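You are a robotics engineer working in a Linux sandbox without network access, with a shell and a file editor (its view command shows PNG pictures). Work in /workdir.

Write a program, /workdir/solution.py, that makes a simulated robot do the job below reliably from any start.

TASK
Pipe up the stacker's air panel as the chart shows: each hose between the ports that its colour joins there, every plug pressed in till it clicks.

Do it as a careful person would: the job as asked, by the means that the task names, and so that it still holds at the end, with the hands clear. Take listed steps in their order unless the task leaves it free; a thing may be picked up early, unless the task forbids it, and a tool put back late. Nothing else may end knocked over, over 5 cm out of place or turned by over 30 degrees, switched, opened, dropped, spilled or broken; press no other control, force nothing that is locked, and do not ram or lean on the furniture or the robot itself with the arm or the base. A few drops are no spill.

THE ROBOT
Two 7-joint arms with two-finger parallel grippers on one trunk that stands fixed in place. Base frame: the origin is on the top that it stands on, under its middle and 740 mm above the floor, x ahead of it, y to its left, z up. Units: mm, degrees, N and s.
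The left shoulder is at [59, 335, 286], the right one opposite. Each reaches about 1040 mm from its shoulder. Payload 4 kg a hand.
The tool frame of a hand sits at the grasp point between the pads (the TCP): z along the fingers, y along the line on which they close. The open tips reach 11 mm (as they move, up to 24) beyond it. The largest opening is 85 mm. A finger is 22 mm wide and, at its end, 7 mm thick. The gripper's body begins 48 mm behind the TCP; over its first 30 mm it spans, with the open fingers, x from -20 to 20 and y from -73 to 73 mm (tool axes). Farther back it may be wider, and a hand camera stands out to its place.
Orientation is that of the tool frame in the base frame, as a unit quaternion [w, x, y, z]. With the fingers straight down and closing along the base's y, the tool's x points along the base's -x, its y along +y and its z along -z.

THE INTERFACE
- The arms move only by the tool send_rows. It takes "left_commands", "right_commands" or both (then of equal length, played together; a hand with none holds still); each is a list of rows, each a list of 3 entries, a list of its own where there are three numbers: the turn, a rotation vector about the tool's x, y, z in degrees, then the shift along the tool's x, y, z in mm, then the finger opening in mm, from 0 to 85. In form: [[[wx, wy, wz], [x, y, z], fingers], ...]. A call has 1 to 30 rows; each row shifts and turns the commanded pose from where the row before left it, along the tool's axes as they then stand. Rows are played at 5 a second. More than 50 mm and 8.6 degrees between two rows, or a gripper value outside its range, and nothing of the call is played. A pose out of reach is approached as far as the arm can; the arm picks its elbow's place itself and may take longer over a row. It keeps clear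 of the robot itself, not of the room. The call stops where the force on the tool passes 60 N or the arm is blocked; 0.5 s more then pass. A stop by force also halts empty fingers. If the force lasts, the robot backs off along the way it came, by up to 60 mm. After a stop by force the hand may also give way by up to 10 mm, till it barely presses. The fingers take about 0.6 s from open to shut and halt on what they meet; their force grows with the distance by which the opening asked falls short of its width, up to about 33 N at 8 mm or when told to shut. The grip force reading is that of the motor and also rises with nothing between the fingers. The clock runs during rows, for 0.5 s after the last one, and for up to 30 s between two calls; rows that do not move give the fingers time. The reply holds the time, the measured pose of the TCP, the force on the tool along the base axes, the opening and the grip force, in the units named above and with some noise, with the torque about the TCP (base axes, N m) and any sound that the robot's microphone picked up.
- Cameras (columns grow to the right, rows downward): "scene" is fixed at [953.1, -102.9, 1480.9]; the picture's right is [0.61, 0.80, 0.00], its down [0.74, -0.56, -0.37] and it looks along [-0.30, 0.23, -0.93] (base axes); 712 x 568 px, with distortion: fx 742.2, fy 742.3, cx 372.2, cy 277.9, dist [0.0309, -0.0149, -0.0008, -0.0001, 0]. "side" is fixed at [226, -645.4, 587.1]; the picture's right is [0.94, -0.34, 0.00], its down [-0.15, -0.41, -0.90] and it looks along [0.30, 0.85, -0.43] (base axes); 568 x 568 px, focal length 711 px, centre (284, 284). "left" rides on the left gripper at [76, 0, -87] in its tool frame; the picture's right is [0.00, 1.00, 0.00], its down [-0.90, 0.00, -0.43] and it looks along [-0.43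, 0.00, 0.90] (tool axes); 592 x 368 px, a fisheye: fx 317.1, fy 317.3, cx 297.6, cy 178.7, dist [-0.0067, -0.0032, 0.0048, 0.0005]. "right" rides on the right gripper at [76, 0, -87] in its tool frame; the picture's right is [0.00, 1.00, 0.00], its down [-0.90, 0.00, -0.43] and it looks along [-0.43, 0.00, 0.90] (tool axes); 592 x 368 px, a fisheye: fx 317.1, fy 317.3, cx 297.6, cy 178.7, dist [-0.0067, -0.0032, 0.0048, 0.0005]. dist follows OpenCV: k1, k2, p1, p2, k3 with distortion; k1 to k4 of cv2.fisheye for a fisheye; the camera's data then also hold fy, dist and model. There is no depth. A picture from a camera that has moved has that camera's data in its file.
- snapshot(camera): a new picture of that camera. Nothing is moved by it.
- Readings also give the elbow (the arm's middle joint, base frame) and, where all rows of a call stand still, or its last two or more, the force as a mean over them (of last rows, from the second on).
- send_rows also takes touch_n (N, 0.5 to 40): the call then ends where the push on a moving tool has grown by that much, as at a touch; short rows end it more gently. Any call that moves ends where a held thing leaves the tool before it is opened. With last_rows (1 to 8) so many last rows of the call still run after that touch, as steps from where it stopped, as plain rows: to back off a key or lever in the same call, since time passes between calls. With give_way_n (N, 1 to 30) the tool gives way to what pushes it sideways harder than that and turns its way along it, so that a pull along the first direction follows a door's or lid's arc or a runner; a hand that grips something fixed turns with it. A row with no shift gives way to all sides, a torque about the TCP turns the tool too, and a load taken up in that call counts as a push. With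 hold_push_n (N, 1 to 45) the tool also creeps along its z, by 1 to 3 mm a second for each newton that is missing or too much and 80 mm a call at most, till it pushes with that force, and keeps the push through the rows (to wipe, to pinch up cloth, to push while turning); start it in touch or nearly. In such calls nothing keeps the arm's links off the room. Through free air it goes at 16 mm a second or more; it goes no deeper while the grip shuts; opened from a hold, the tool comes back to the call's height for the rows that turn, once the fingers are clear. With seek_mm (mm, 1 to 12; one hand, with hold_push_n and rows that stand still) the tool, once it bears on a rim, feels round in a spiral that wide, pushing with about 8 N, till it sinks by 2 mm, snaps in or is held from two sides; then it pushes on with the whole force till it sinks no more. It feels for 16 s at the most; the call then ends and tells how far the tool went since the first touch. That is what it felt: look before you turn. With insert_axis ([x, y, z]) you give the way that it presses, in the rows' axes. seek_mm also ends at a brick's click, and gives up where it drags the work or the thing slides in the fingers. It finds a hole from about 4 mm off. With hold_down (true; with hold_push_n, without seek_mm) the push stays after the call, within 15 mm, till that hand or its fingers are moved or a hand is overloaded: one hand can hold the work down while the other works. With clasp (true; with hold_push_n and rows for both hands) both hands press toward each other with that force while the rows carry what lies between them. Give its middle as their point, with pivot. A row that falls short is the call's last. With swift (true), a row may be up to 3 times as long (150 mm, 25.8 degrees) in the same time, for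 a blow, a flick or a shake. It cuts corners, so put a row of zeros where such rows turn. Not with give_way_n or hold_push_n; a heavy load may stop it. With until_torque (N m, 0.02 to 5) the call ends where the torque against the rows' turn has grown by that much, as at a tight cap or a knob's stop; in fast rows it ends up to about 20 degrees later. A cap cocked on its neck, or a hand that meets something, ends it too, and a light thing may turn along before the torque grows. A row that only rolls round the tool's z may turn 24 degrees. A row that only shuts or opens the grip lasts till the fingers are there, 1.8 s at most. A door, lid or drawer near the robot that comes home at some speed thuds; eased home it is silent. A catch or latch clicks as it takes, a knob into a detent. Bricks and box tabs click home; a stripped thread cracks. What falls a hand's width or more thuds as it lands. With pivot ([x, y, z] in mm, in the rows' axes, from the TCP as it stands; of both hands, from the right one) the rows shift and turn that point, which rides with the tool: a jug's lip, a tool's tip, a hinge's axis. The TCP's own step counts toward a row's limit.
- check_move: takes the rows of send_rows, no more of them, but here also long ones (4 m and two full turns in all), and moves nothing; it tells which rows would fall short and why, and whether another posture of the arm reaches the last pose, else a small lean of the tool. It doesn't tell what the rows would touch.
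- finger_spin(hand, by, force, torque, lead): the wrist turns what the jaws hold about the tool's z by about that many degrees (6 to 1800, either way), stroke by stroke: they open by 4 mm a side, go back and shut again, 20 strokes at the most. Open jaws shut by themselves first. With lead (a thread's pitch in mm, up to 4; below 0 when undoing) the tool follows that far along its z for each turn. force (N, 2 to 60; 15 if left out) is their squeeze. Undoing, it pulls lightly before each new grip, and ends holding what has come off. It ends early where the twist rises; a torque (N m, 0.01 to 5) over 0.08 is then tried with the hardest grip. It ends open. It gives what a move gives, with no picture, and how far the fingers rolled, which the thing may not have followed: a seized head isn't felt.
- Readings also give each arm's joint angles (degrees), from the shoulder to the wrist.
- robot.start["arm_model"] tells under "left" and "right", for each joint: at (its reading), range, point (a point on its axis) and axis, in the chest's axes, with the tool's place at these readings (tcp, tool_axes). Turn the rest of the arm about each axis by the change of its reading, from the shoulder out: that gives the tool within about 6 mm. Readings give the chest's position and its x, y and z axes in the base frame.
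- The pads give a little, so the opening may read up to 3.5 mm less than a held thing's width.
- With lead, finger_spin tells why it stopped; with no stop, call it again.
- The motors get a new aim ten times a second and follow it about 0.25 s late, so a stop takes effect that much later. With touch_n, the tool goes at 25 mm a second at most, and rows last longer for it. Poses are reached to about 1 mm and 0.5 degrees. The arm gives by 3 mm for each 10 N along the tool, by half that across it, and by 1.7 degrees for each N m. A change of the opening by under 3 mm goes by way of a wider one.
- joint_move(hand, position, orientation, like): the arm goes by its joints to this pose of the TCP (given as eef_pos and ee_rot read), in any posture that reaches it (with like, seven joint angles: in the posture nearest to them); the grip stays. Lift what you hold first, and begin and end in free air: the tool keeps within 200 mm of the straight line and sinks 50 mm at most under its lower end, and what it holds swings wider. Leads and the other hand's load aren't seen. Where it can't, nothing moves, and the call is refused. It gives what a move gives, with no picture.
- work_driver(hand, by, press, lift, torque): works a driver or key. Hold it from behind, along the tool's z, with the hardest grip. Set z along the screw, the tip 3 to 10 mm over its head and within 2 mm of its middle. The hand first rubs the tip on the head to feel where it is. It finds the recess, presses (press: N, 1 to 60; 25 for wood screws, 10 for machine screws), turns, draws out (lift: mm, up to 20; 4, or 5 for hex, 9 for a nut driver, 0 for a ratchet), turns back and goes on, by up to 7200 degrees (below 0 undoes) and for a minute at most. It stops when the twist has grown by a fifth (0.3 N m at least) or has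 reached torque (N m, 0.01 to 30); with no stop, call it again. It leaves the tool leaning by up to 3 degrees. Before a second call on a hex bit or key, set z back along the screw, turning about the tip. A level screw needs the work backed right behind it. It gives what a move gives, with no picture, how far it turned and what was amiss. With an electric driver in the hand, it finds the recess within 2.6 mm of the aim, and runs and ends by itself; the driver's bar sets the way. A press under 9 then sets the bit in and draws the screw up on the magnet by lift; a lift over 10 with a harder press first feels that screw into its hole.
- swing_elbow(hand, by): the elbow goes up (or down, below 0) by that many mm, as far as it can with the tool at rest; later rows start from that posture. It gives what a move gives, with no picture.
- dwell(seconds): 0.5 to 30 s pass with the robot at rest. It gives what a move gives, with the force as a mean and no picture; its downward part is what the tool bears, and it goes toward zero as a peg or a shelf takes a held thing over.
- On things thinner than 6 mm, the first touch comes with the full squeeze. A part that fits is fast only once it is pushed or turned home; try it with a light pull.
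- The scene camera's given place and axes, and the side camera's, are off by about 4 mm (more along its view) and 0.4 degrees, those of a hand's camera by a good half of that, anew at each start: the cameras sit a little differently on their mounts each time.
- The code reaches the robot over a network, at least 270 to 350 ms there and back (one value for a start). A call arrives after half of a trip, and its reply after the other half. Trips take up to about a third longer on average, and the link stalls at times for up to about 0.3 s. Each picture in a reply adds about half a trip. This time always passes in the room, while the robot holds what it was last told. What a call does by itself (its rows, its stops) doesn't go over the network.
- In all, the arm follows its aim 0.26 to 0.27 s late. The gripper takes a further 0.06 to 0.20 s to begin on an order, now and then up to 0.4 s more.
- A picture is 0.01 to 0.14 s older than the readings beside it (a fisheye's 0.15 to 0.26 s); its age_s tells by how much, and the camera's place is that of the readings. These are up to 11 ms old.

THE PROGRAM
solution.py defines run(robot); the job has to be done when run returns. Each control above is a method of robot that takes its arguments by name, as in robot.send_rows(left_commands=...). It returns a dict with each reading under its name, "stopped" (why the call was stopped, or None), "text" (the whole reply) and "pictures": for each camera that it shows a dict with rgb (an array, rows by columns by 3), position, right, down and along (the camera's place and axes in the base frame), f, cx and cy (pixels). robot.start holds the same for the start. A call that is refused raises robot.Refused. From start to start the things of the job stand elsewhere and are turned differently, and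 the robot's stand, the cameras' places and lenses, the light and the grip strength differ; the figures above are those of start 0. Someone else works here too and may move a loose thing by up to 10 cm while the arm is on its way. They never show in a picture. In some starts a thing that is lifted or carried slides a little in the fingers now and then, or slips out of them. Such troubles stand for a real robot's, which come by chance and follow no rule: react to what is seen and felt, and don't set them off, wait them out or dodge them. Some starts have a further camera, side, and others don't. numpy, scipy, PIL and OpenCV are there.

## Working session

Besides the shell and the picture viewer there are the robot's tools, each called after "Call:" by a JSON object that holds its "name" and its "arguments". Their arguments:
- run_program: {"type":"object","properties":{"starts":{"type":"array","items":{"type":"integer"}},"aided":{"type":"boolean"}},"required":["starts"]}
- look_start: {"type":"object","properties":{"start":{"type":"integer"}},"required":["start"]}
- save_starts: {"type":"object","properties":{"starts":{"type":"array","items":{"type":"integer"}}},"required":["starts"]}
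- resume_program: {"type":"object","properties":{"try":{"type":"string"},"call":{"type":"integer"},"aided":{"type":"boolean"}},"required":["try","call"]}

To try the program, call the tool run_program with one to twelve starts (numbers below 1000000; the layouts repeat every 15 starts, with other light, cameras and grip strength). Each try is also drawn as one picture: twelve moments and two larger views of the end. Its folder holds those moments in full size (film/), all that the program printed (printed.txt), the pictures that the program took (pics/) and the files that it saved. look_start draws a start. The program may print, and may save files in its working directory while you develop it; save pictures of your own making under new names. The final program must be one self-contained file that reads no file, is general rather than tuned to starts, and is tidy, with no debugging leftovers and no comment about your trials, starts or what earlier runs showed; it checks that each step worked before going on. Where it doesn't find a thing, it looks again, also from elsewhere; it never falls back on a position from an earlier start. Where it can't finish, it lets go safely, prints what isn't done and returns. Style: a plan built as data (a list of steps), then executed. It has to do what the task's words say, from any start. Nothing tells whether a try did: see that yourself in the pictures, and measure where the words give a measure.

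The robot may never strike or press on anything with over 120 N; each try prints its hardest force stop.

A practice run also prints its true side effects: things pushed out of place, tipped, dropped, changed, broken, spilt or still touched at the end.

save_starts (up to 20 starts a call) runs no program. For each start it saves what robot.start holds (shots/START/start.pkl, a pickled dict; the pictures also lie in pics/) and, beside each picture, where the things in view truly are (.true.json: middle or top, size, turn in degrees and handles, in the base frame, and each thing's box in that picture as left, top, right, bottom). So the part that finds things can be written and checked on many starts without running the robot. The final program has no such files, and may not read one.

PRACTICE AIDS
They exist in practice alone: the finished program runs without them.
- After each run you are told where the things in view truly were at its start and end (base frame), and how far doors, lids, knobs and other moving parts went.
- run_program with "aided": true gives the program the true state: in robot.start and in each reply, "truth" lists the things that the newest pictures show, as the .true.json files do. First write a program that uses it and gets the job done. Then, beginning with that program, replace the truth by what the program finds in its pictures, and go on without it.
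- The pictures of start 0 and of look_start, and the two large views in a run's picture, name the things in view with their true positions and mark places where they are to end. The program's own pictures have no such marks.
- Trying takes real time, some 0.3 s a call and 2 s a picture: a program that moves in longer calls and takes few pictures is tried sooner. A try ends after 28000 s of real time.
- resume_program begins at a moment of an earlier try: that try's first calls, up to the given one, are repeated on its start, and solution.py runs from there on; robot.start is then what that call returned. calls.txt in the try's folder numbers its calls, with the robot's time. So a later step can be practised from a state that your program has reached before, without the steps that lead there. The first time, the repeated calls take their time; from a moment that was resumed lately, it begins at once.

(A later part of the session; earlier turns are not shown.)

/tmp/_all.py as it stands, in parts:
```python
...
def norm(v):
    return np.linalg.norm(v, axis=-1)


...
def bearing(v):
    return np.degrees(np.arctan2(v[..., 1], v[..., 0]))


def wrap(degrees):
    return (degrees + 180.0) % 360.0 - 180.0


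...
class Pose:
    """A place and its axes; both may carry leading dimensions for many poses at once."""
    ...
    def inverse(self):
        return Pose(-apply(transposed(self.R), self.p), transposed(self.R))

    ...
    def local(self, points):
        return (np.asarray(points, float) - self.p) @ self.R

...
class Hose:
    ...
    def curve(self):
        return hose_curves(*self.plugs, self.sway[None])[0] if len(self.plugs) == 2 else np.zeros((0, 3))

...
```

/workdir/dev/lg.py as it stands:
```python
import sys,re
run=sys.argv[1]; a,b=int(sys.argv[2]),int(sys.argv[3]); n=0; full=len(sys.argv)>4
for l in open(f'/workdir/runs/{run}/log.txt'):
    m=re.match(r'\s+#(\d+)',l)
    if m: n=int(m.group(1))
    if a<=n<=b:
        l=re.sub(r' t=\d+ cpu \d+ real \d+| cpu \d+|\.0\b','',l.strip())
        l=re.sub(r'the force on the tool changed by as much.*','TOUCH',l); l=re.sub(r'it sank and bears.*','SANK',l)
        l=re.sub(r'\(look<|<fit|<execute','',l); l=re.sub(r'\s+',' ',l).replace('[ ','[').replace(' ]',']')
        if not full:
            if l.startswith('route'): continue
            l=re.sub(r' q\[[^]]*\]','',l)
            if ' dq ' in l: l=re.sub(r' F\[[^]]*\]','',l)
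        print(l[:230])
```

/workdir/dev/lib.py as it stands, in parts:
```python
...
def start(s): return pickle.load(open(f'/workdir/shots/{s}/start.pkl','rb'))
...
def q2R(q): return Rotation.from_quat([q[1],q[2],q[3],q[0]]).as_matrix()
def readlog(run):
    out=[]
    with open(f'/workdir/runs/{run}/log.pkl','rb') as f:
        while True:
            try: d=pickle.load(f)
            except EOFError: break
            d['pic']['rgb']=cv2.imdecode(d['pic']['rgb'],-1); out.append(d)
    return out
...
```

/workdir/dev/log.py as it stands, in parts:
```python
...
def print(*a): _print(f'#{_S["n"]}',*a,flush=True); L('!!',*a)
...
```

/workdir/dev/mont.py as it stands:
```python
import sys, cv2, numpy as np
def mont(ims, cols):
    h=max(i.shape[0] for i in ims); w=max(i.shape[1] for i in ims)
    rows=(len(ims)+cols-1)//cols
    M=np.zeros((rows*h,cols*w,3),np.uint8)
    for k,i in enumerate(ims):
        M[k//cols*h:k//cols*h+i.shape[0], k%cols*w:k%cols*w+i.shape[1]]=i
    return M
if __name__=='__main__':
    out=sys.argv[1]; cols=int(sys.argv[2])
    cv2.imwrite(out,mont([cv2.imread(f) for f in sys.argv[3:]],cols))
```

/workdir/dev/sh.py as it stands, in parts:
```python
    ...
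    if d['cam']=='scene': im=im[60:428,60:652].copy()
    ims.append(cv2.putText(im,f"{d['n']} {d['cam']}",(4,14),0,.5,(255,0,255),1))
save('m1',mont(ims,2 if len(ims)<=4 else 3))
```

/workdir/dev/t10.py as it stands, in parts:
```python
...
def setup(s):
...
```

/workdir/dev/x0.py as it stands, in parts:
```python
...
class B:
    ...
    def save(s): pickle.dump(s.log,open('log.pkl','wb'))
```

```bash
cd /workdir/dev; r=$(ls /workdir/runs | grep 009 | grep 6$); echo $r; python3 lg.py $r 0 110
```

```text
009_start6
#1 look scene (find_panel<run) true []
#2 l dq 1 p[487.1 414.3 319.5] w85.2
#3 look left look_at<read_chart) true []
#4 l dq 0 p[544. 251.2 311.5] w85.2
#5 look left look_at<survey_ports) true []
#6 l dq 0 p[495.2 176.7 160.5] w85.2
#7 look left look_at<survey_ports) true []
#8 l dq 2 p[583.3 336.5 129.9] w85.2
#9 look left look_at<survey_ports) true []
survey [657.9 318.6 0.] 45.20402720922327 [1.7 1.3 -1.4 -0.2 0. -0.1] [6, 6, 7]
#10 look scene (scene<find_hoses<g) true []
hoses
blue ['[498. 87.7 7.9] ax[80 60 0] m0.82 v1f', '[523.8 52.8 8.] ax[81 59 0] m0.94 v0']
green ['[421.2 96.8 7.9] ax[65 76 0] m0.79 v1f', '[384.8 128.2 8.] ax[65 76 0] m0.79 v1f']
yellow ['[395.8 221.1 8.] ax[64 77 2] m0.76 v1f', '[358.2 250.7 8.] ax[64 77 1] m0.80 v1f']
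red ['[808.1 458.2 8.] ax[-81 -59 0] m0.76 v1f', '[779.7 496.8 8.] ax[-82 -58 0] m0.64 v1f']
black ['[716.6 581.5 8.] ax[-68 -73 1] m0.83 v1f', '[749. 555.5 8.] ax[-69 -72 0] m1.00 v0']
order ('black', 'red', 'yellow', 'green', 'blue')
== fit black
refresh [716.1 581.7 8.3] ax[-67 -74 0] m0.97 v2f err[1.1 0.6 0.3] tilt 90/90 | [751.3 550.3 8.] ax[-67 -74 -1] m0.67 v1f err[0.3 1.2 -0.] tilt 90/90
#11 l dq 1 p[730.2 530.4 78.2] w85.2
#12 look left look_at<look_anew) true [([750, 548, 8], 138, 90), ([714, 580, 8], 138, 90)]
refresh [716.2 581.4 8.6] ax[-67 -74 0] m1.20 v3f err[1.2 0.3 0.6] tilt 90/90 | [751.5 549.3 8.4] ax[-67 -74 0] m1.17 v2f err[0.5 0.2 0.4] tilt 90/90
first_plug None
staging black left cost 14.8 tilt -15 plug [229.7 96.1 8.4] x-from -177 -> [208.8 159.8 8.] dir 60
#13 l rows 1 p[730.2 530.1 78.5] F[-0.1 0.2 -0.1] w31.4
#14 l dq 2 p[743.6 541. 94.9] w31.4
#15 look left refresh<g) true [([750, 548, 8], 138, 90), ([714, 580, 8], 138, 90)]
refresh [751.7 549. 8.3] ax[-67 -74 1] m1.20 v3f err[0.7 -0.1 0.3] tilt 90/90 | [716.2 581.2 8.6] ax[-67 -74 1] m1.18 v3f err[1.2 0.1 0.6] tilt 90/90
#16 l rows 7 touch=12 p[751.9 548.2 47.4] F[-0.5 0.1 -0.3] w31.4
miss [-0.4 -1.7 -0.7] 0.2deg
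#17 l rows 5 touch=6 p[756.3 554.6 27.2] F[-0.2 -0.4 -0.9] w31.4
#18 l rows 1 p[756.4 553.7 27.] F[0. 0.1 0.] w15.8
#19 look left take<stage) true [([750, 547, 8], 138, 90), ([714, 580, 8], 138, 90)]
in-hand err (n,y,a) [-0.3 0.3 1.2] tilt believed 90 true 90
#20 l rows 30 p[694.6 574.5 121.] F[-0.5 0. 0.8] w15.8
#21 l rows 6 p[693.4 575.7 41.9] F[0.4 -0.4 1.] w15.8
miss [0.2 2.6 1.2] 0.3deg
#22 l rows 4 touch=5 p[693.7 575.7 41.7] F[0.1 0.7 0.5] w15.8 TOUCH
miss [0.5 2.6 15.] 0.3deg
#23 l rows 1 p[693.7 575.8 41.6] F[-0. -0.3 0.2] w48.5
#24 l rows 6 p[688.1 590.7 104.4] F[-0.1 0.2 -0.2] w48.5
miss [-1.4 -1.3 -0.] 0.0deg
#25 look left refresh<g) true [([686, 582, 9], 14, 87), ([708, 590, 8], 24, 90)]
refresh [709.5 587.5 7.9] ax[-41 91 0] m0.56 v1f err[0.9 -1.1 -0.1] tilt 90/90
#26 l dq 4 p[676.5 597.5 79.4] w48.5
#27 look left look_at<look_anew) true [([686, 582, 9], 14, 87), ([708, 590, 8], 24, 90)]
refresh [709.5 587.1 7.9] ax[-41 91 -1] m1.04 v2f err[0.9 -1.5 -0.1] tilt 90/90
first_plug None
staging black left cost 5.5 tilt 15 plug [226.9 152.5 7.9] x-from 69 -> [226.9 152.5 8.] dir 30
#28 l rows 1 p[676.5 597.6 79.3] F[0. 0.1 0.1] w32.2
#29 l dq 2 p[715.3 573.5 93.7] w32.2
#30 look left refresh<g) true [([686, 582, 9], 14, 87), ([708, 590, 8], 24, 90)]
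refresh [709.6 586.9 7.5] ax[-41 91 -2] m1.05 v3f err[1. -1.7 -0.6] tilt 89/90
#31 l rows 6 touch=12 p[711. 583.1 47.] F[-0.3 -0.1 -0.4] w32.2
#32 l rows 5 touch=6 p[710.3 587.3 39.2] F[-0.4 -0.6 -0.4] w32.2 TOUCH
miss [1.8 -2.2 13.2] 0.3deg
!! fit the black hose: the fingers met something on their way to the black plug
#33 l rows 1 p[709.7 586.7 39.7] F[0.3 0.2 0.3] w32.2
#34 l rows 6 p[714.9 574.7 101.9] F[0.2 0.7 0.4] w32.2
miss [-0.6 2.3 -0.9] 0.1deg
== fit black
#35 look left refresh<g) true [([685, 582, 9], 15, 87), ([708, 590, 8], 24, 90)]
refresh [709.7 586.9 7.7] ax[-41 91 -1] m1.05 v3f err[1.1 -1.7 -0.3] tilt 89/90 | [686.7 578.4 7.6] ax[-26 97 -1] m0.55 v1f err[1.3 -2.1 -1.4] tilt 89/87
#36 l dq 1 p[705.3 549.3 79.4] w32.2
#37 look left look_at<look_anew) true [([685, 582, 9], 15, 87), ([708, 590, 8], 24, 90)]
refresh [709.7 586.9 8.3] ax[-40 91 0] m1.06 v3f err[1.1 -1.7 0.3] tilt 90/90 | [687. 579.4 8.] ax[-27 96 -4] m1.05 v2f err[1.6 -1.2 -1.1] tilt 88/87
first_plug black left cost 10.4 tilt 45 plug [205.6 163. 8.] x-from 60 -> D from 135 top 113
#38 l dq 2 p[695.1 552.9 99.8] w32.2
#39 look left refresh<g) true [([685, 582, 9], 15, 87), ([708, 590, 8], 24, 90)]
refresh [687. 579.5 8.] ax[-27 96 -3] m1.16 v3f err[1.6 -1.1 -1.1] tilt 88/87
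#40 l rows 7 touch=12 p[690.4 566.6 46.] F[0.1 0.7 -0.1] w32.2
miss [-0.9 1.8 -1.1] 0.1deg
#41 l rows 5 touch=6 p[692.2 566.6 40.1] F[-0.2 -0.6 0.8] w32.2 TOUCH
miss [2.4 -3. 14.4] 0.4deg
!! fit the black hose: the fingers met something on their way to the black plug
#42 l rows 1 p[691.3 565.9 40.] F[-0. 0. 0.2] w32.2
#43 l rows 6 p[702.6 522.8 86.9] F[0.5 -0.3 -0.9] w32.2
== fit black
#44 look left refresh<g) true [([685, 582, 9], 15, 87), ([708, 590, 8], 24, 90)]
refresh [686.9 579.5 8.] ax[-27 96 -4] m1.15 v3f err[1.5 -1. -1.] tilt 88/87 | [709.7 587.6 8.1] ax[-42 91 0] m0.48 v1f err[1. -1.1 0.] tilt 90/90
#45 l dq 1 p[674.3 597.2 128.3] w32.2
#46 look left look_at<look_anew) true [([685, 582, 9], 15, 87), ([708, 590, 8], 24, 90)]
refresh [687.1 579.6 8.2] ax[-27 96 -3] m1.15 v3f err[1.7 -1. -0.8] tilt 88/87 | [709.8 587.2 8.1] ax[-41 91 1] m0.60 v2f err[1.2 -1.4 0.1] tilt 90/90
first_plug black left cost 10.2 tilt 45 plug [205.8 163.2 8.2] x-from 60 -> D from 135 top 113
#47 l dq 1 p[702.1 523.7 76.6] w32.2
#48 look left refresh<g) true [([685, 582, 9], 15, 87), ([708, 590, 8], 24, 90)]
refresh [687. 579.6 8.3] ax[-28 96 -2] m1.16 v3f err[1.6 -0.9 -0.7] tilt 89/87 | [709.6 587.6 8.1] ax[-41 91 -1] m0.52 v1f err[0.9 -1. 0.1] tilt 90/90
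#49 l rows 6 touch=12 p[695. 555.5 42.3] F[0.5 0. 0.5] w32.2
#50 l rows 5 touch=6 p[694.2 560.3 38.] F[-0.6 -0.7 -0.4] w32.2 TOUCH
miss [4.3 -9.3 12.] 0.5deg
!! fit the black hose: the fingers met something on their way to the black plug
#51 l rows 1 p[693.5 560. 38.2] F[0.3 0.1 0.1] w32.2
#52 l rows 6 p[705.5 515.7 84.6] F[0.5 0.2 0.1] w32.2
== fit black
#53 look left refresh<g) true [([685, 582, 8], 15, 88), ([708, 590, 8], 24, 90)]
refresh [687.1 579.5 8.3] ax[-27 96 -3] m1.16 v3f err[1.7 -1.1 0.2] tilt 89/88 | [709.8 587.7 8.] ax[-41 91 0] m0.51 v1f err[1.2 -0.9 -0.] tilt 90/90
#54 l dq 1 p[674.2 597.6 128.4] w32.2
#55 look left look_at<look_anew) true [([685, 582, 8], 15, 88), ([708, 590, 8], 24, 90)]
refresh [687.1 579.5 8.2] ax[-27 96 -3] m1.16 v3f err[1.7 -1.1 0.2] tilt 88/88 | [709.9 587.6 8.] ax[-41 91 0] m0.61 v2f err[1.3 -1. -0.] tilt 90/90
first_plug black left cost 10.1 tilt 45 plug [205.7 163. 8.2] x-from 61 -> D from 135 top 113
#56 l dq 0 p[703.1 523.4 77.2] w32.2
#57 look left refresh<g) true [([685, 582, 8], 15, 88), ([708, 590, 8], 24, 90)]
refresh [687.1 579.6 8.2] ax[-27 96 -3] m1.14 v3f err[1.6 -1. 0.2] tilt 89/88 | [709.7 587.7 8.1] ax[-42 91 0] m0.63 v2f err[1.1 -0.9 0.1] tilt 90/90
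#58 l rows 7 touch=12 p[693.9 555.8 41.2] F[-0.6 1. -0.4] w32.2
#59 l rows 5 touch=6 p[693.2 560.4 36.9] F[0. -0.1 -0.6] w32.2 TOUCH
miss [3.3 -9.2 11.] 0.3deg
!! fit the black hose: the fingers met something on their way to the black plug
#60 l rows 1 p[692.7 559.7 36.2] F[0.1 -0.3 0.4] w32.2
#61 l rows 6 p[704.9 518. 84.5] F[0.5 -0.4 1.1] w32.2
miss [-0. 1.6 1.4] 0.0deg
== fit black
#62 look left refresh<g) true [([685, 582, 8], 15, 88), ([708, 591, 8], 24, 90)]
refresh [687.2 579.5 8.2] ax[-27 96 -4] m1.16 v3f err[1.8 -1. 0.1] tilt 88/88 | [709.9 588.1 8.1] ax[-41 91 0] m0.65 v2f err[1.3 -1.5 0.1] tilt 90/90
first_plug black left cost 9.5 tilt 45 plug [205.8 163. 8.2] x-from 60 -> D from 135 top 113
#63 l dq 2 p[702.5 522.8 77.2] w32.2
#64 look left refresh<g) true [([685, 582, 8], 15, 88), ([708, 591, 8], 24, 90)]
refresh [687.2 579.7 8.3] ax[-27 96 -4] m1.19 v3f err[1.8 -0.9 0.2] tilt 88/88 | [709.9 588.4 8.3] ax[-41 91 0] m0.62 v2f err[1.2 -1.3 0.3] tilt 90/90
#65 l rows 7 touch=12 p[694.9 557.2 42.3] F[0.1 -0.1 -0.1] w32.2
miss [1.1 2. 0.3] 0.2deg
#66 l rows 5 touch=6 p[691.7 562.2 36.8] F[-1.3 -0.2 0.7] w32.2 TOUCH
miss [1.8 -7.7 10.7] 0.5deg
!! fit the black hose: the fingers met something on their way to the black plug
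#67 l rows 1 p[691.7 562.2 36.7] F[0.1 -0. -0.] w32.2
#68 l rows 6 p[703.5 519.9 82.5] F[0.6 1.4 -0.4] w32.2
miss [-0.2 -0.1 -2.1] 0.3deg
== fit red
#69 look left refresh<g) true [([806, 457, 8], 125, 90), ([778, 496, 8], 125, 90)]
refresh
#70 l dq 1 p[729.1 485.2 112.4] w32.2
#71 l dq 1 p[790.1 441.4 78.6] w32.2
#72 look left look_at<look_anew) true [([806, 457, 8], 125, 90), ([778, 496, 8], 125, 90)]
refresh [808.7 458.6 7.7] ax[-82 -58 0] m1.19 v2f err[1.5 0.7 -0.3] tilt 90/90 | [780.7 497.5 7.7] ax[-82 -58 1] m1.16 v2f err[1.5 0.6 -0.3] tilt 89/90
first_plug None
staging red left cost 12.8 tilt -30 plug [213.5 38.8 7.7] x-from -10 -> [-253.2 40.5 8.] dir -0
#73 l dq 1 p[752.6 477.5 87.1] w32.2
#74 look left refresh<g) true [([806, 457, 8], 125, 90), ([778, 496, 8], 125, 90)]
refresh [780.8 497.4 7.7] ax[-81 -58 0] m1.16 v2f err[1.6 0.5 -0.3] tilt 90/90 | [808.9 458.4 7.7] ax[-81 -58 0] m1.14 v2f err[1.6 0.5 -0.3] tilt 90/90
#75 l rows 6 touch=12 p[771.8 491.2 45.1] F[-0.4 0.7 -0.7] w32.2
#76 l rows 5 touch=6 p[779.9 498.9 29.] F[-0.2 0.5 0.5] w32.2
miss [-0.7 1.7 2.4] 0.4deg
#77 l rows 1 p[779.9 498.5 28.7] F[0.1 -0.1 0.1] w15.8
#78 look left take<stage) true [([806, 457, 8], 125, 90), ([778, 497, 8], 125, 90)]
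in-hand err (n,y,a) [0.3 0. 1.] tilt believed 90 true 90
#79 l rows 30 p[586.6 300. 181.6] F[0.6 0.1 -0.6] w15.8
#80 l rows 23 p[453. 166. 41.7] F[0.2 0.2 -0.3] w15.8
miss [2.2 -1.5 -1.3] 0.3deg
#81 l rows 4 touch=5 p[450.6 167.6 28.8] F[0.1 -0.3 1.4] w15.8
#82 l rows 1 p[450.4 167.6 27.7] F[-0. -0.1 0.7] w48.3
#83 l rows 6 p[474.1 191.5 87.3] F[0.4 -0.2 -0.2] w48.3
miss [0.7 1.3 3.2] 0.1deg
#84 look left refresh<g) true [([405, 201, 8], -35, 90), ([452, 169, 8], -40, 90)]
refresh [403.7 198.8 8.] ax[58 82 1] m0.91 v1f err[-0.4 -0.9 0.] tilt 90/90 | [451.3 167.3 8.1] ax[64 76 1] m0.88 v1f err[0.2 -0.5 0.1] tilt 90/90
first_plug red left cost 5.9 tilt 45 plug [-252.9 40. 8.1] x-from -175 -> DOWN from -165 top 113
#85 l rows 1 p[473.8 191.5 86.8] F[-0.2 -0.2 0.2] w32.5
#86 l dq 2 p[536.5 -0.5 155.2] w32.5
#87 l dq 1 p[411.4 121.1 74.5] w32.5
#88 look left refresh<g) true [([405, 201, 8], -35, 90), ([452, 169, 8], -40, 90)]
refresh [451.4 167.3 8.1] ax[64 77 1] m1.07 v2f err[0.4 -0.5 0.1] tilt 90/90 | [404. 198.9 8.] ax[57 82 1] m1.05 v2f err[-0.1 -0.9 -0.] tilt 90/90
#89 l rows 7 touch=12 p[435.7 147. 40.8] F[0.1 1.1 0.7] w32.5
miss [1.7 -0.1 0.] 0.2deg
#90 l rows 5 touch=6 p[443. 160.6 24.8] F[0.9 0.2 -0.1] w32.5
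miss [-1.4 1.7 -0.6] 0.2deg
#91 l rows 1 p[443. 160.3 25.3] F[-0.1 0.1 0.5] w16.3
#92 look left take<seat_first) true [([405, 201, 8], -35, 90), ([451, 170, 8], -41, 91)]
in-hand err (n,y,a) [-0.1 -0.1 0.3] tilt believed 90 true 91
#93 l rows 8 p[446. 157.7 129.9] F[-0.1 0. -0.3] w16.3
miss [1.7 -1.4 -0.4] 0.2deg
refused joint_move was refus from [51 38 -5 111 -124 -61 34] to [30 21 35 87 -148 -55 -73] w16.3 p[446. 157.7 129.9] -> [609.7 476.7 382.2]
#95 l dq 1 p[561.8 285.2 235.4] w16.3
#96 l dq 2 p[609.3 477. 381.9] w16.3
#97 l rows 19 p[610. 475.3 106.2] F[0.6 -0.1 0.2] w16.3
#98 look left press_in<seat_first) true [([687, 453, 32], 146, 7), ([618, 490, 94], 144, 1)]
in-hand err (n,y,a) [0.6 0.5 0.1] tilt believed 0 true 1
#99 l rows 3 touch=8 p[609.6 478.2 97.8] F[-0.9 0.1 -0.9] w16.3
miss [-0.1 1.5 -0.4] 0.5deg
#100 l rows 7 touch=5 p[609.9 477.1 87.6] F[1.5 -0.4 -3.2] w16.3 TOUCH
miss [0.2 0.4 2.4] 0.2deg
#101 l rows 10 touch=20 p[609.5 477.1 81.5] F[-2.7 -0.1 11.2] w16.3 snap
miss [-0.4 0. 8.3] 0.4deg
#102 l rows 1 p[609.4 477. 81.4] F[0. -0.2 -0.] w31.4
#103 l rows 6 p[584.6 436.4 122.] F[-0.6 1. 0.5] w31.4
miss [-1.4 -0.7 -5.] 0.5deg
#104 look left press_in<seat_first) true [([685, 454, 32], 147, 2), ([618, 492, 69], 144, 0)]
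refresh [685.8 453.7 35.2] ax[7 10 -99] m0.92 v1 err[0.9 -0.2 1.7] tilt 7/2
#105 l dq 1 p[686. 378.6 132.9] w31.4
#106 look left look_at<look_anew) true [([685, 454, 32], 147, 2), ([618, 492, 69], 144, 0)]
refresh [686.6 454.8 34.4] ax[2 6 -100] m1.11 v2 err[1.7 0.9 0.9] tilt 4/2
second_plug red left cost 2.2 tilt 55 plug [116.9 75.5 34.4] x-from -165 -> C from 165 top 115
#107 l dq 2 p[659. 404.2 103.6] w31.4
#108 look left refresh<g) true [([685, 454, 32], 147, 2), ([618, 492, 69], 144, 0)]
refresh [686.6 454.7 34.3] ax[1 6 -100] m1.10 v3 err[1.6 0.8 0.9] tilt 4/2
#109 l rows 7 touch=12 p[673.3 430.7 65.4] F[-0.5 -0.3 0.5] w31.4
#110 l rows 5 touch=6 p[679.5 443.1 48.7] F[-0.4 -0.3 0.3] w31.4
```

```bash
cd /workdir/dev; cat > t20.py <<'E'
from lib import *
for run in sys.argv[1:]:
    D=readlog(run); print(run)
    prev=None
    for d in D:
        st=d['state']
        if not st or not st.get('grip') or d['cam']=='scene' or not d['truth']: 
            if prev and d['truth'] and d['cam']!='scene':
                tp=[t for t in d['truth'] if t['name']==st['col']+' hose plug']
                o=[t for t in tp if norm(np.array(t['centre'])[:2]-prev[0][:2])>15]
                if o:
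                    v=np.array(o[0]['centre'])-prev[0]; print(f"       landed az {wrap(bearing(v)-prev[1]):.0f} r {norm(v[:2]):.0f} z {o[0]['centre'][2]} tilt {o[0]['tilt']} panel {Pose(*st['panel']).local(o[0]['centre']).round()}"); prev=None
            continue
        c=d['cam']; n=d['now']; T=Pose(np.array(n[c+'_eef_pos']),q2R(n[c+'_ee_rot'])); f=T*Pose(*st['grip']).inverse()
        tp=[t for t in d['truth'] if t['name']==st['col']+' hose plug']
        o=[t for t in tp if norm(np.array(t['centre'])-f.p)>15]
        if 'seat_first' not in d['who']: continue
        if not o: print('  ',d['n'],d['who'][:8],'other not in view'); continue
        l=f.local(o[0]['centre'])
        side=np.sign(l[1]); b=bearing(side*f.R[:,1]); v=np.array(o[0]['centre'])-f.p
        print('  ',d['n'],st['col'],d['who'][:8],l.round(),'tilt',o[0]['tilt'],f"az {wrap(bearing(v)-b):.0f} side {side}" if 'press' in d['who'] else '')
        if 'press' in d['who']: prev=(f.p,b)
E
python3 t20.py 009_start0 009_start6 009_start9 008_start0 008_start6 008_start13 008_start9 2>&1 | cut -c1-130
```

```text
009_start0
   40 black look<tak [  1. -45.   8.] tilt 86 
   44 black look<pre [ -4. -75.  46.] tilt 6 az 3 side -1.0
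       landed az -12 r 92 z 37.0 tilt 75 panel [23. 64. 37.]
   88 black look<tak [  0. -63.  -4.] tilt 90 
   94 black look<pre [-22. -71.  28.] tilt 1 az 17 side -1.0
       landed az 17 r 72 z 58.0 tilt 9 panel [20. 17. 58.]
   142 red look<tak [-0. 66. -8.] tilt 90 
   147 red look<pre [-56.  56.  53.] tilt 11 az -45 side 1.0
       landed az -45 r 80 z 31.0 tilt 13 panel [44. 80. 31.]
   200 green look<tak [ 0. 69. -2.] tilt 90 
   205 green look<pre [-6. 75. 54.] tilt 5 az -4 side 1.0
       landed az -4 r 75 z 32.0 tilt 5 panel [-78.  68.  32.]
   236 yellow look<tak [  0. -54.   2.] tilt 90 
   242 yellow look<pre [ -4. -77.  64.] tilt 7 az 3 side -1.0
       landed az 2 r 66 z 32.0 tilt 6 panel [-107.  105.   32.]
   279 blue look<tak [ -0. -49.   1.] tilt 90 
   284 blue look<pre [-14. -84.  68.] tilt 6 az 9 side -1.0
       landed az 9 r 75 z 32.0 tilt 4 panel [-108.  -44.   32.]
009_start6
   92 red look<tak [ -0. -55.  -4.] tilt 90 
   98 red look<pre [ -2. -78.  64.] tilt 7 az 2 side -1.0
       landed az 2 r 76 z 32.0 tilt 2 panel [115.  76.  32.]
   130 yellow look<tak [ -0. -50.   2.] tilt 90 
   136 yellow look<pre [ -1. -81.  62.] tilt 6 az 1 side -1.0
       landed az -1 r 69 z 32.0 tilt 8 panel [-105.  102.   32.]
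   168 green look<tak [ 0. 45.  2.] tilt 90 
   172 green look<pre [-11.  79.  53.] tilt 5 az -8 side 1.0
       landed az -7 r 80 z 32.0 tilt 7 panel [-78.  73.  32.]
   204 blue look<tak [ -0. -49.   2.] tilt 90 
   208 blue look<pre [-14. -77.  61.] tilt 7 az 11 side -1.0
       landed az 14 r 64 z 24.0 tilt 7 panel [-107.  -63.   24.]
   273 black look<tak [-1. 30. 13.] tilt 90 
   278 black look<pre [-32.  75.  66.] tilt 6 az -24 side 1.0
       landed az -24 r 77 z 24.0 tilt 2 panel [170.   9.  24.]
009_start9
   20 green look<tak [  0. -47.   1.] tilt 90 
   25 green look<pre [  3. -72.  46.] tilt 5 az -2 side -1.0
       landed az -3 r 71 z 41.0 tilt 0 panel [18. 33. 41.]
   42 black look<tak [-0. 46.  3.] tilt 90 
   46 black look<pre [-10.  48.  31.] tilt 11 az -13 side 1.0
       landed az -12 r 47 z 54.0 tilt 5 panel [66. 40. 54.]
   165 yellow look<tak [  0. -47.   3.] tilt 90 
   172 yellow look<pre [-32.  66.  76.] tilt 42 az -26 side 1.0
       landed az -26 r 74 z 19.0 tilt 42 panel [-220.  180.   19.]
   236 red look<tak [ 0. 50.  7.] tilt 90 
   249 red look<pre [-81.   1.  64.] tilt 6 az -90 side 1.0
       landed az -91 r 52 z 16.0 tilt 91 panel [ 49. 124.  16.]
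008_start0
008_start6
008_start13
008_start9
```

```bash
cd /workdir/dev; cat x2.py; for r in 010_start9 011_start0; do echo $r; cut -c1-260 /workdir/runs/$r/printed.txt | head -24; done; grep -h -B3 -A1 "snap" /workdir/runs/009_start6/log.txt | sed -E 's/ t=[0-9]+ cpu [0-9]+ real [0-9]+//; s/ q\[[^]]*\]//; s/the force on the tool changed.*/TOUCH/; s/  +/ /g' | cut -c1-150 | head -40
```

```text
def run(robot):
    rig=Rig(robot); rig.opening['left']=0
    def txt(): return [l for l in rig.now['text'].split('\n') if not any(l.startswith(x) for x in('left_','right_','chest','time','left joints'))]
    def show(tag):
        r=robot.snapshot(camera='left'); _print(tag,rig.pose('left').p,rig.force('left'),txt(),[(t['centre'],t['tilt']) for t in r['truth'] if t['name']=='black hose plug'])
    show('start'); tool=rig.pose('left')
    rig.stay('left', 3, hold_push_n=22, seek_mm=5, insert_axis=(tool.R.T @ -UP).tolist()); show('seek')
    try:
        rig.stay('left', 5, hold_push_n=30, insert_axis=(tool.R.T @ -UP).tolist()); show('push')
    except Setback as e: _print(e)
    for i in range(4):
        rig.move('left',rig.pose('left').shifted(1.5*UP),mm=1.5); show('up')
010_start9
[496.  244.1 115.9] [   6.9   55.9  -42.6   82.2 -128.1  -93.9    5.4] [404.8, 297.2, 523.3] [ 48.1  24.1  -0.4  80.6   0.2  75.3 131.5]
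left hand would fall short: row 5 (row 5: the arm would meet the other arm; short by 22.0 mm and 2.0 degrees; no clear posture reaches the last pose from here; it does with the tool turned by [-2.0, 10.0, 11.0] degrees about the base axes)
['left hand out of reach, approached as far as the arm can: row 5 (row 5: the arm would meet the other arm; short by 21.0 mm and 2.0 degrees)', "left joints allow a turn about the tool's z of: [190.0, 0.0]"] [420.4, 210.2, 86.8] [7.5, 68.8, -62.2, 89.7, -119.7
011_start0
start [680.5 436.1  81.2] [ 0.3  0.4 -0.8] ["stopped in row 5 (left hand): the force on the tool changed by as much as was asked; the commanded pose now lies on the row's line, as far along as the tool got"] [([614.0, 395.0, 32.0], 6), ([685.0, 418.0, 64.0], 0
seek [681.1 432.8  77.3] [-1.4  0.7  7.3] ['the left tool went since the first touch: [0.6, -3.0, -3.8]', 'the left upper arm leant on something, up to 6 N'] [([615.0, 392.0, 32.0], 3), ([685.0, 416.0, 61.0], 6)]
push [681.6 432.6  74.8] [-1.5  9.7 21.8] ['heard: snap'] [([615.0, 391.0, 32.0], 4), ([686.0, 415.0, 59.0], 8)]
up [681.5 432.8  74.5] [-2.4  9.3 25. ] [] [([615.0, 391.0, 32.0], 4), ([685.0, 416.0, 59.0], 8)]
up [681.4 432.8  74.5] [-1.2  9.  23.6] [] [([615.0, 391.0, 32.0], 4), ([685.0, 416.0, 59.0], 8)]
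up [681.4 432.8  74.5] [ 1.   9.3 20.1] [] [([615.0, 391.0, 32.0], 4), ([685.0, 416.0, 59.0], 8)]
up [681.5 432.7  74.6] [ 0.4  9.9 18.5] [] [([615.0, 391.0, 32.0], 4), ([685.0, 416.0, 59.0], 8)]
 miss [-0.1 1.5 -0.4] 0.5deg
 #100 l rows 7 touch=5 p[609.9 477.1 87.6] F[ 1.5 -0.4 -3.2] w16.3 TOUCH
 miss [0.2 0.4 2.4] 0.2deg
 #101 l rows 10 touch=20 p[609.5 477.1 81.5] F[-2.7 -0.1 11.2] w16.3 snap 
 miss [-0.4 0. 8.3] 0.4deg
--
 miss [0. 0.6 4. ] 0.5deg
 #117 l rows 11 touch=20 p[678.5 344.4 79.9] F[-6. 2.9 13.5] w15.9 
 miss [ 0. -0.4 12.5] 0.7deg
 #118 l rows 3 hold_=22 seek_=5 p[677.8 345.3 75.9] F[-1.7 1.9 9.7] w15.9 snap [[-0.7, 0.7, -4.0]] it sank and bears again, or is held from two sides;
 #119 l rows 1 p[677.9 345.2 76. ] F[-0.3 0.1 -0.1] w32.5 
--
 miss [ 1.2 -0.8 0.7] 0.3deg
 #138 l rows 7 touch=5 p[441.5 296.6 87.7] F[ 0.6 0.6 -3. ] w15.9 TOUCH
 miss [-0.7 -0.1 4.2] 0.1deg
 #139 l rows 11 touch=20 p[442. 296.4 80.2] F[-4.7 0.9 13.2] w15.9 snap 
 miss [ 0.5 -0.2 8.7] 0.8deg
--
 #153 l rows 3 touch=8 p[654.3 305.3 93.1] F[-0.1 0.4 0.2] w15.5 
 #154 l rows 8 touch=5 p[653.6 306.4 82.7] F[ 1.7 2. -3.5] w15.5 TOUCH
 miss [-0.8 0.5 4. ] 0.6deg
 #155 l rows 11 touch=20 p[653.4 306.7 75.8] F[-4.7 0.7 13. ] w15.5 snap 
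 miss [-0.2 0.3 9.1] 0.3deg
--
 #173 l rows 3 touch=8 p[621.4 268.5 89.6] F[-0.2 0.1 -0.5] w15.9 
 #174 l rows 7 touch=5 p[621.1 269.2 80.2] F[ 0. 0.1 -4. ] w15.9 TOUCH
 miss [-0.2 0.7 3.2] 0.1deg
 #175 l rows 11 touch=20 p[621.3 268.8 73.3] F[-7.2 -1.5 10.2] w15.9 snap 
 miss [ 0.2 -0.4 8.3] 0.8deg
--
 miss [2.6 0.3 0.4] 0.2deg
 #190 l rows 7 touch=5 p[496.5 370.1 97.5] F[0.2 2.4 0.5] w15.6 TOUCH
 miss [0.3 1.3 7.9] 0.3deg
 #191 l rows 3 hold_=22 seek_=5 p[495.6 369.6 86. ] F[-1.7 1.8 8.5] w15.6 snap [[-0.9, -0.2, -9.3]] it sank and bears again, or is held from two sides
 #192 l rows 1 p[495.4 369.4 86. ] F[ 0.2 -1.4 1.5] w31.5 
--
 miss [-0.6 0.4 2.6] 0.2deg
 #211 l rows 10 touch=20 p[578.4 251.1 76.5] F[-3.8 -0.9 11.3] w15.9 
 miss [0.5 0.2 9.2] 0.7deg
 #212 l rows 3 hold_=22 seek_=5 p[576.8 251.1 74.4] F[ 0.2 -0.4 7.6] w15.9 snap [[-1.6, -0.1, -1.5]] 
```

```bash
cd /workdir/dev; cat > t21.py <<'E'
from t10 import *
for s in range(15):
    f,rig,room,pilot,pl,ch=setup(s)
    pts=np.concatenate([h.curve() for h in room.hoses.values()])
    print(s,'yaw %.0f'%bearing(room.panel.R[:,0]),'B',room.panel.p[:2].round(),'L',rig.home['left'].p.round(),'R',rig.home['right'].p.round(),'hoses x',pts[:,0].min().round(),pts[:,0].max().round(),'y',pts[:,1].min().round(),pts[:,1].max().round(),'chart',room.chart.p[:2].round(), list(f.start['pictures']))
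ims=[]
for s in (9,2):
    for c in ('scene','side'):
        P=start(s)['pictures']
        if c in P: ims.append(cv2.resize(P[c]['rgb'],(640,520)))
save('m1',mont(ims,2))
E
python3 t21.py
```

```text
0 yaw 45 B [626. 350.] L [466. 565. 281.] R [ 499. -335.  281.] hoses x 242.0 912.0 y -27.0 790.0 chart [358. 456.] ['scene', 'right', 'left', 'side']
1 yaw 45 B [625. 355.] L [404. 597. 359.] R [ 499. -335.  244.] hoses x 219.0 1021.0 y -20.0 776.0 chart [498. 580.] ['scene', 'right', 'left', 'side']
2 yaw 90 B [294. 542.] L [396. 447. 331.] R [453.  81. 282.] hoses x 80.0 415.0 y 8.0 959.0 chart [ 24. 590.] ['scene', 'right', 'left', 'side']
3 yaw 90 B [292. 542.] L [483. 535. 272.] R [374.  38. 241.] hoses x 35.0 460.0 y 25.0 985.0 chart [ 22. 592.] ['scene', 'right', 'left', 'side']
4 yaw 45 B [657. 315.] L [453. 542. 339.] R [ 499. -335.  244.] hoses x 153.0 947.0 y -57.0 752.0 chart [507. 529.] ['scene', 'right', 'left', 'side']
5 yaw 45 B [662. 320.] L [393. 489. 345.] R [ 499. -335.  244.] hoses x 189.0 997.0 y -59.0 691.0 chart [420. 551.] ['scene', 'right', 'left', 'side']
6 yaw 45 B [661. 314.] L [522. 522. 273.] R [ 499. -335.  244.] hoses x 248.0 964.0 y -51.0 720.0 chart [528. 548.] ['scene', 'right', 'left', 'side']
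7 yaw 45 B [621. 276.] L [440. 499. 318.] R [ 499. -335.  244.] hoses x 168.0 981.0 y -70.0 668.0 chart [469. 512.] ['scene', 'right', 'left', 'side']
8 yaw 45 B [663. 320.] L [372. 503. 356.] R [ 499. -335.  244.] hoses x 232.0 1035.0 y -50.0 771.0 chart [507. 566.] ['scene', 'right', 'left', 'side']
9 yaw 89 B [295. 539.] L [406. 620. 322.] R [375.  26. 281.] hoses x 25.0 419.0 y 33.0 952.0 chart [ 26. 592.] ['scene', 'right', 'left', 'side']
10 yaw 45 B [661. 321.] L [495. 506. 299.] R [ 499. -335.  244.] hoses x 209.0 883.0 y -167.0 781.0 chart [467. 534.] ['scene', 'right', 'left', 'side']
11 yaw 45 B [627. 353.] L [451. 526. 369.] R [ 499. -335.  244.] hoses x 227.0 870.0 y -11.0 772.0 chart [326. 487.] ['scene', 'right', 'left', 'side']
12 yaw 45 B [659. 313.] L [408. 474. 327.] R [ 499. -335.  327.] hoses x 170.0 965.0 y -90.0 691.0 chart [446. 516.] ['scene', 'right', 'left', 'side']
13 yaw 90 B [292. 536.] L [206. 781. 267.] R [374.  37. 329.] hoses x 164.0 423.0 y 19.0 960.0 chart [  9. 637.] ['scene', 'right', 'left', 'side']
14 yaw 90 B [294. 536.] L [169. 663. 310.] R [374.  37. 354.] hoses x 156.0 373.0 y -8.0 980.0 chart [ -6. 603.] ['scene', 'right', 'left', 'side']
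```

View /workdir/dev/m1.png

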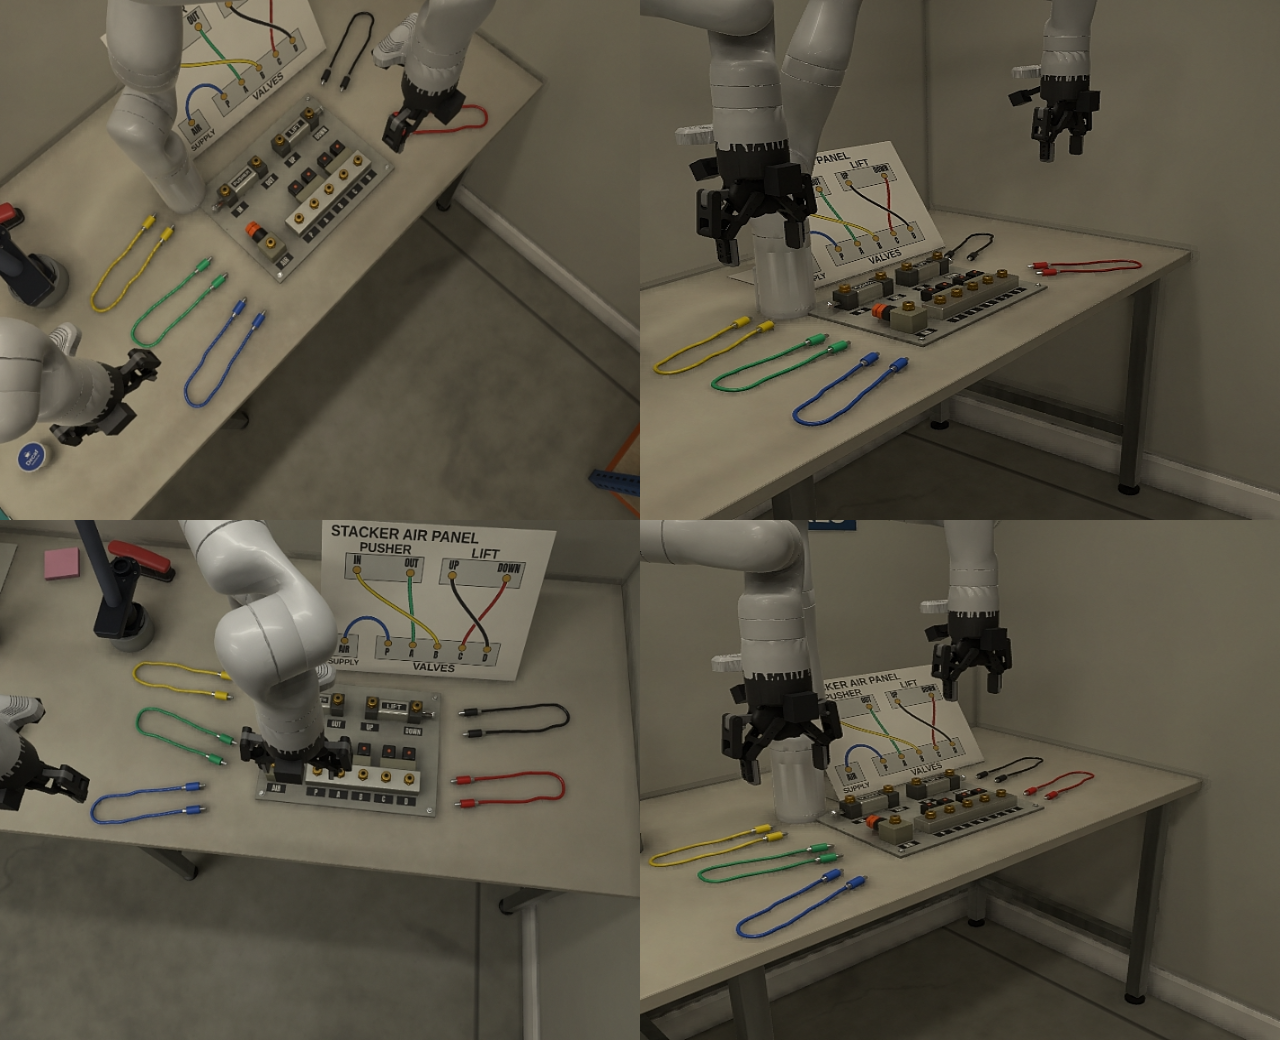

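```bash
cd /workdir/dev; python3 - <<'E'
from lib import *
D=readlog('009_start6'); ims=[]
for n in (92,98,136,278):
    d=min(D,key=lambda d:abs(d['n']-n)); ims.append(cv2.putText(d['pic']['rgb'].copy(),f"{d['n']}",(4,14),0,.5,(255,0,255),1))
save('m1',mont(ims,2))
E
```

```text
(no output)
```

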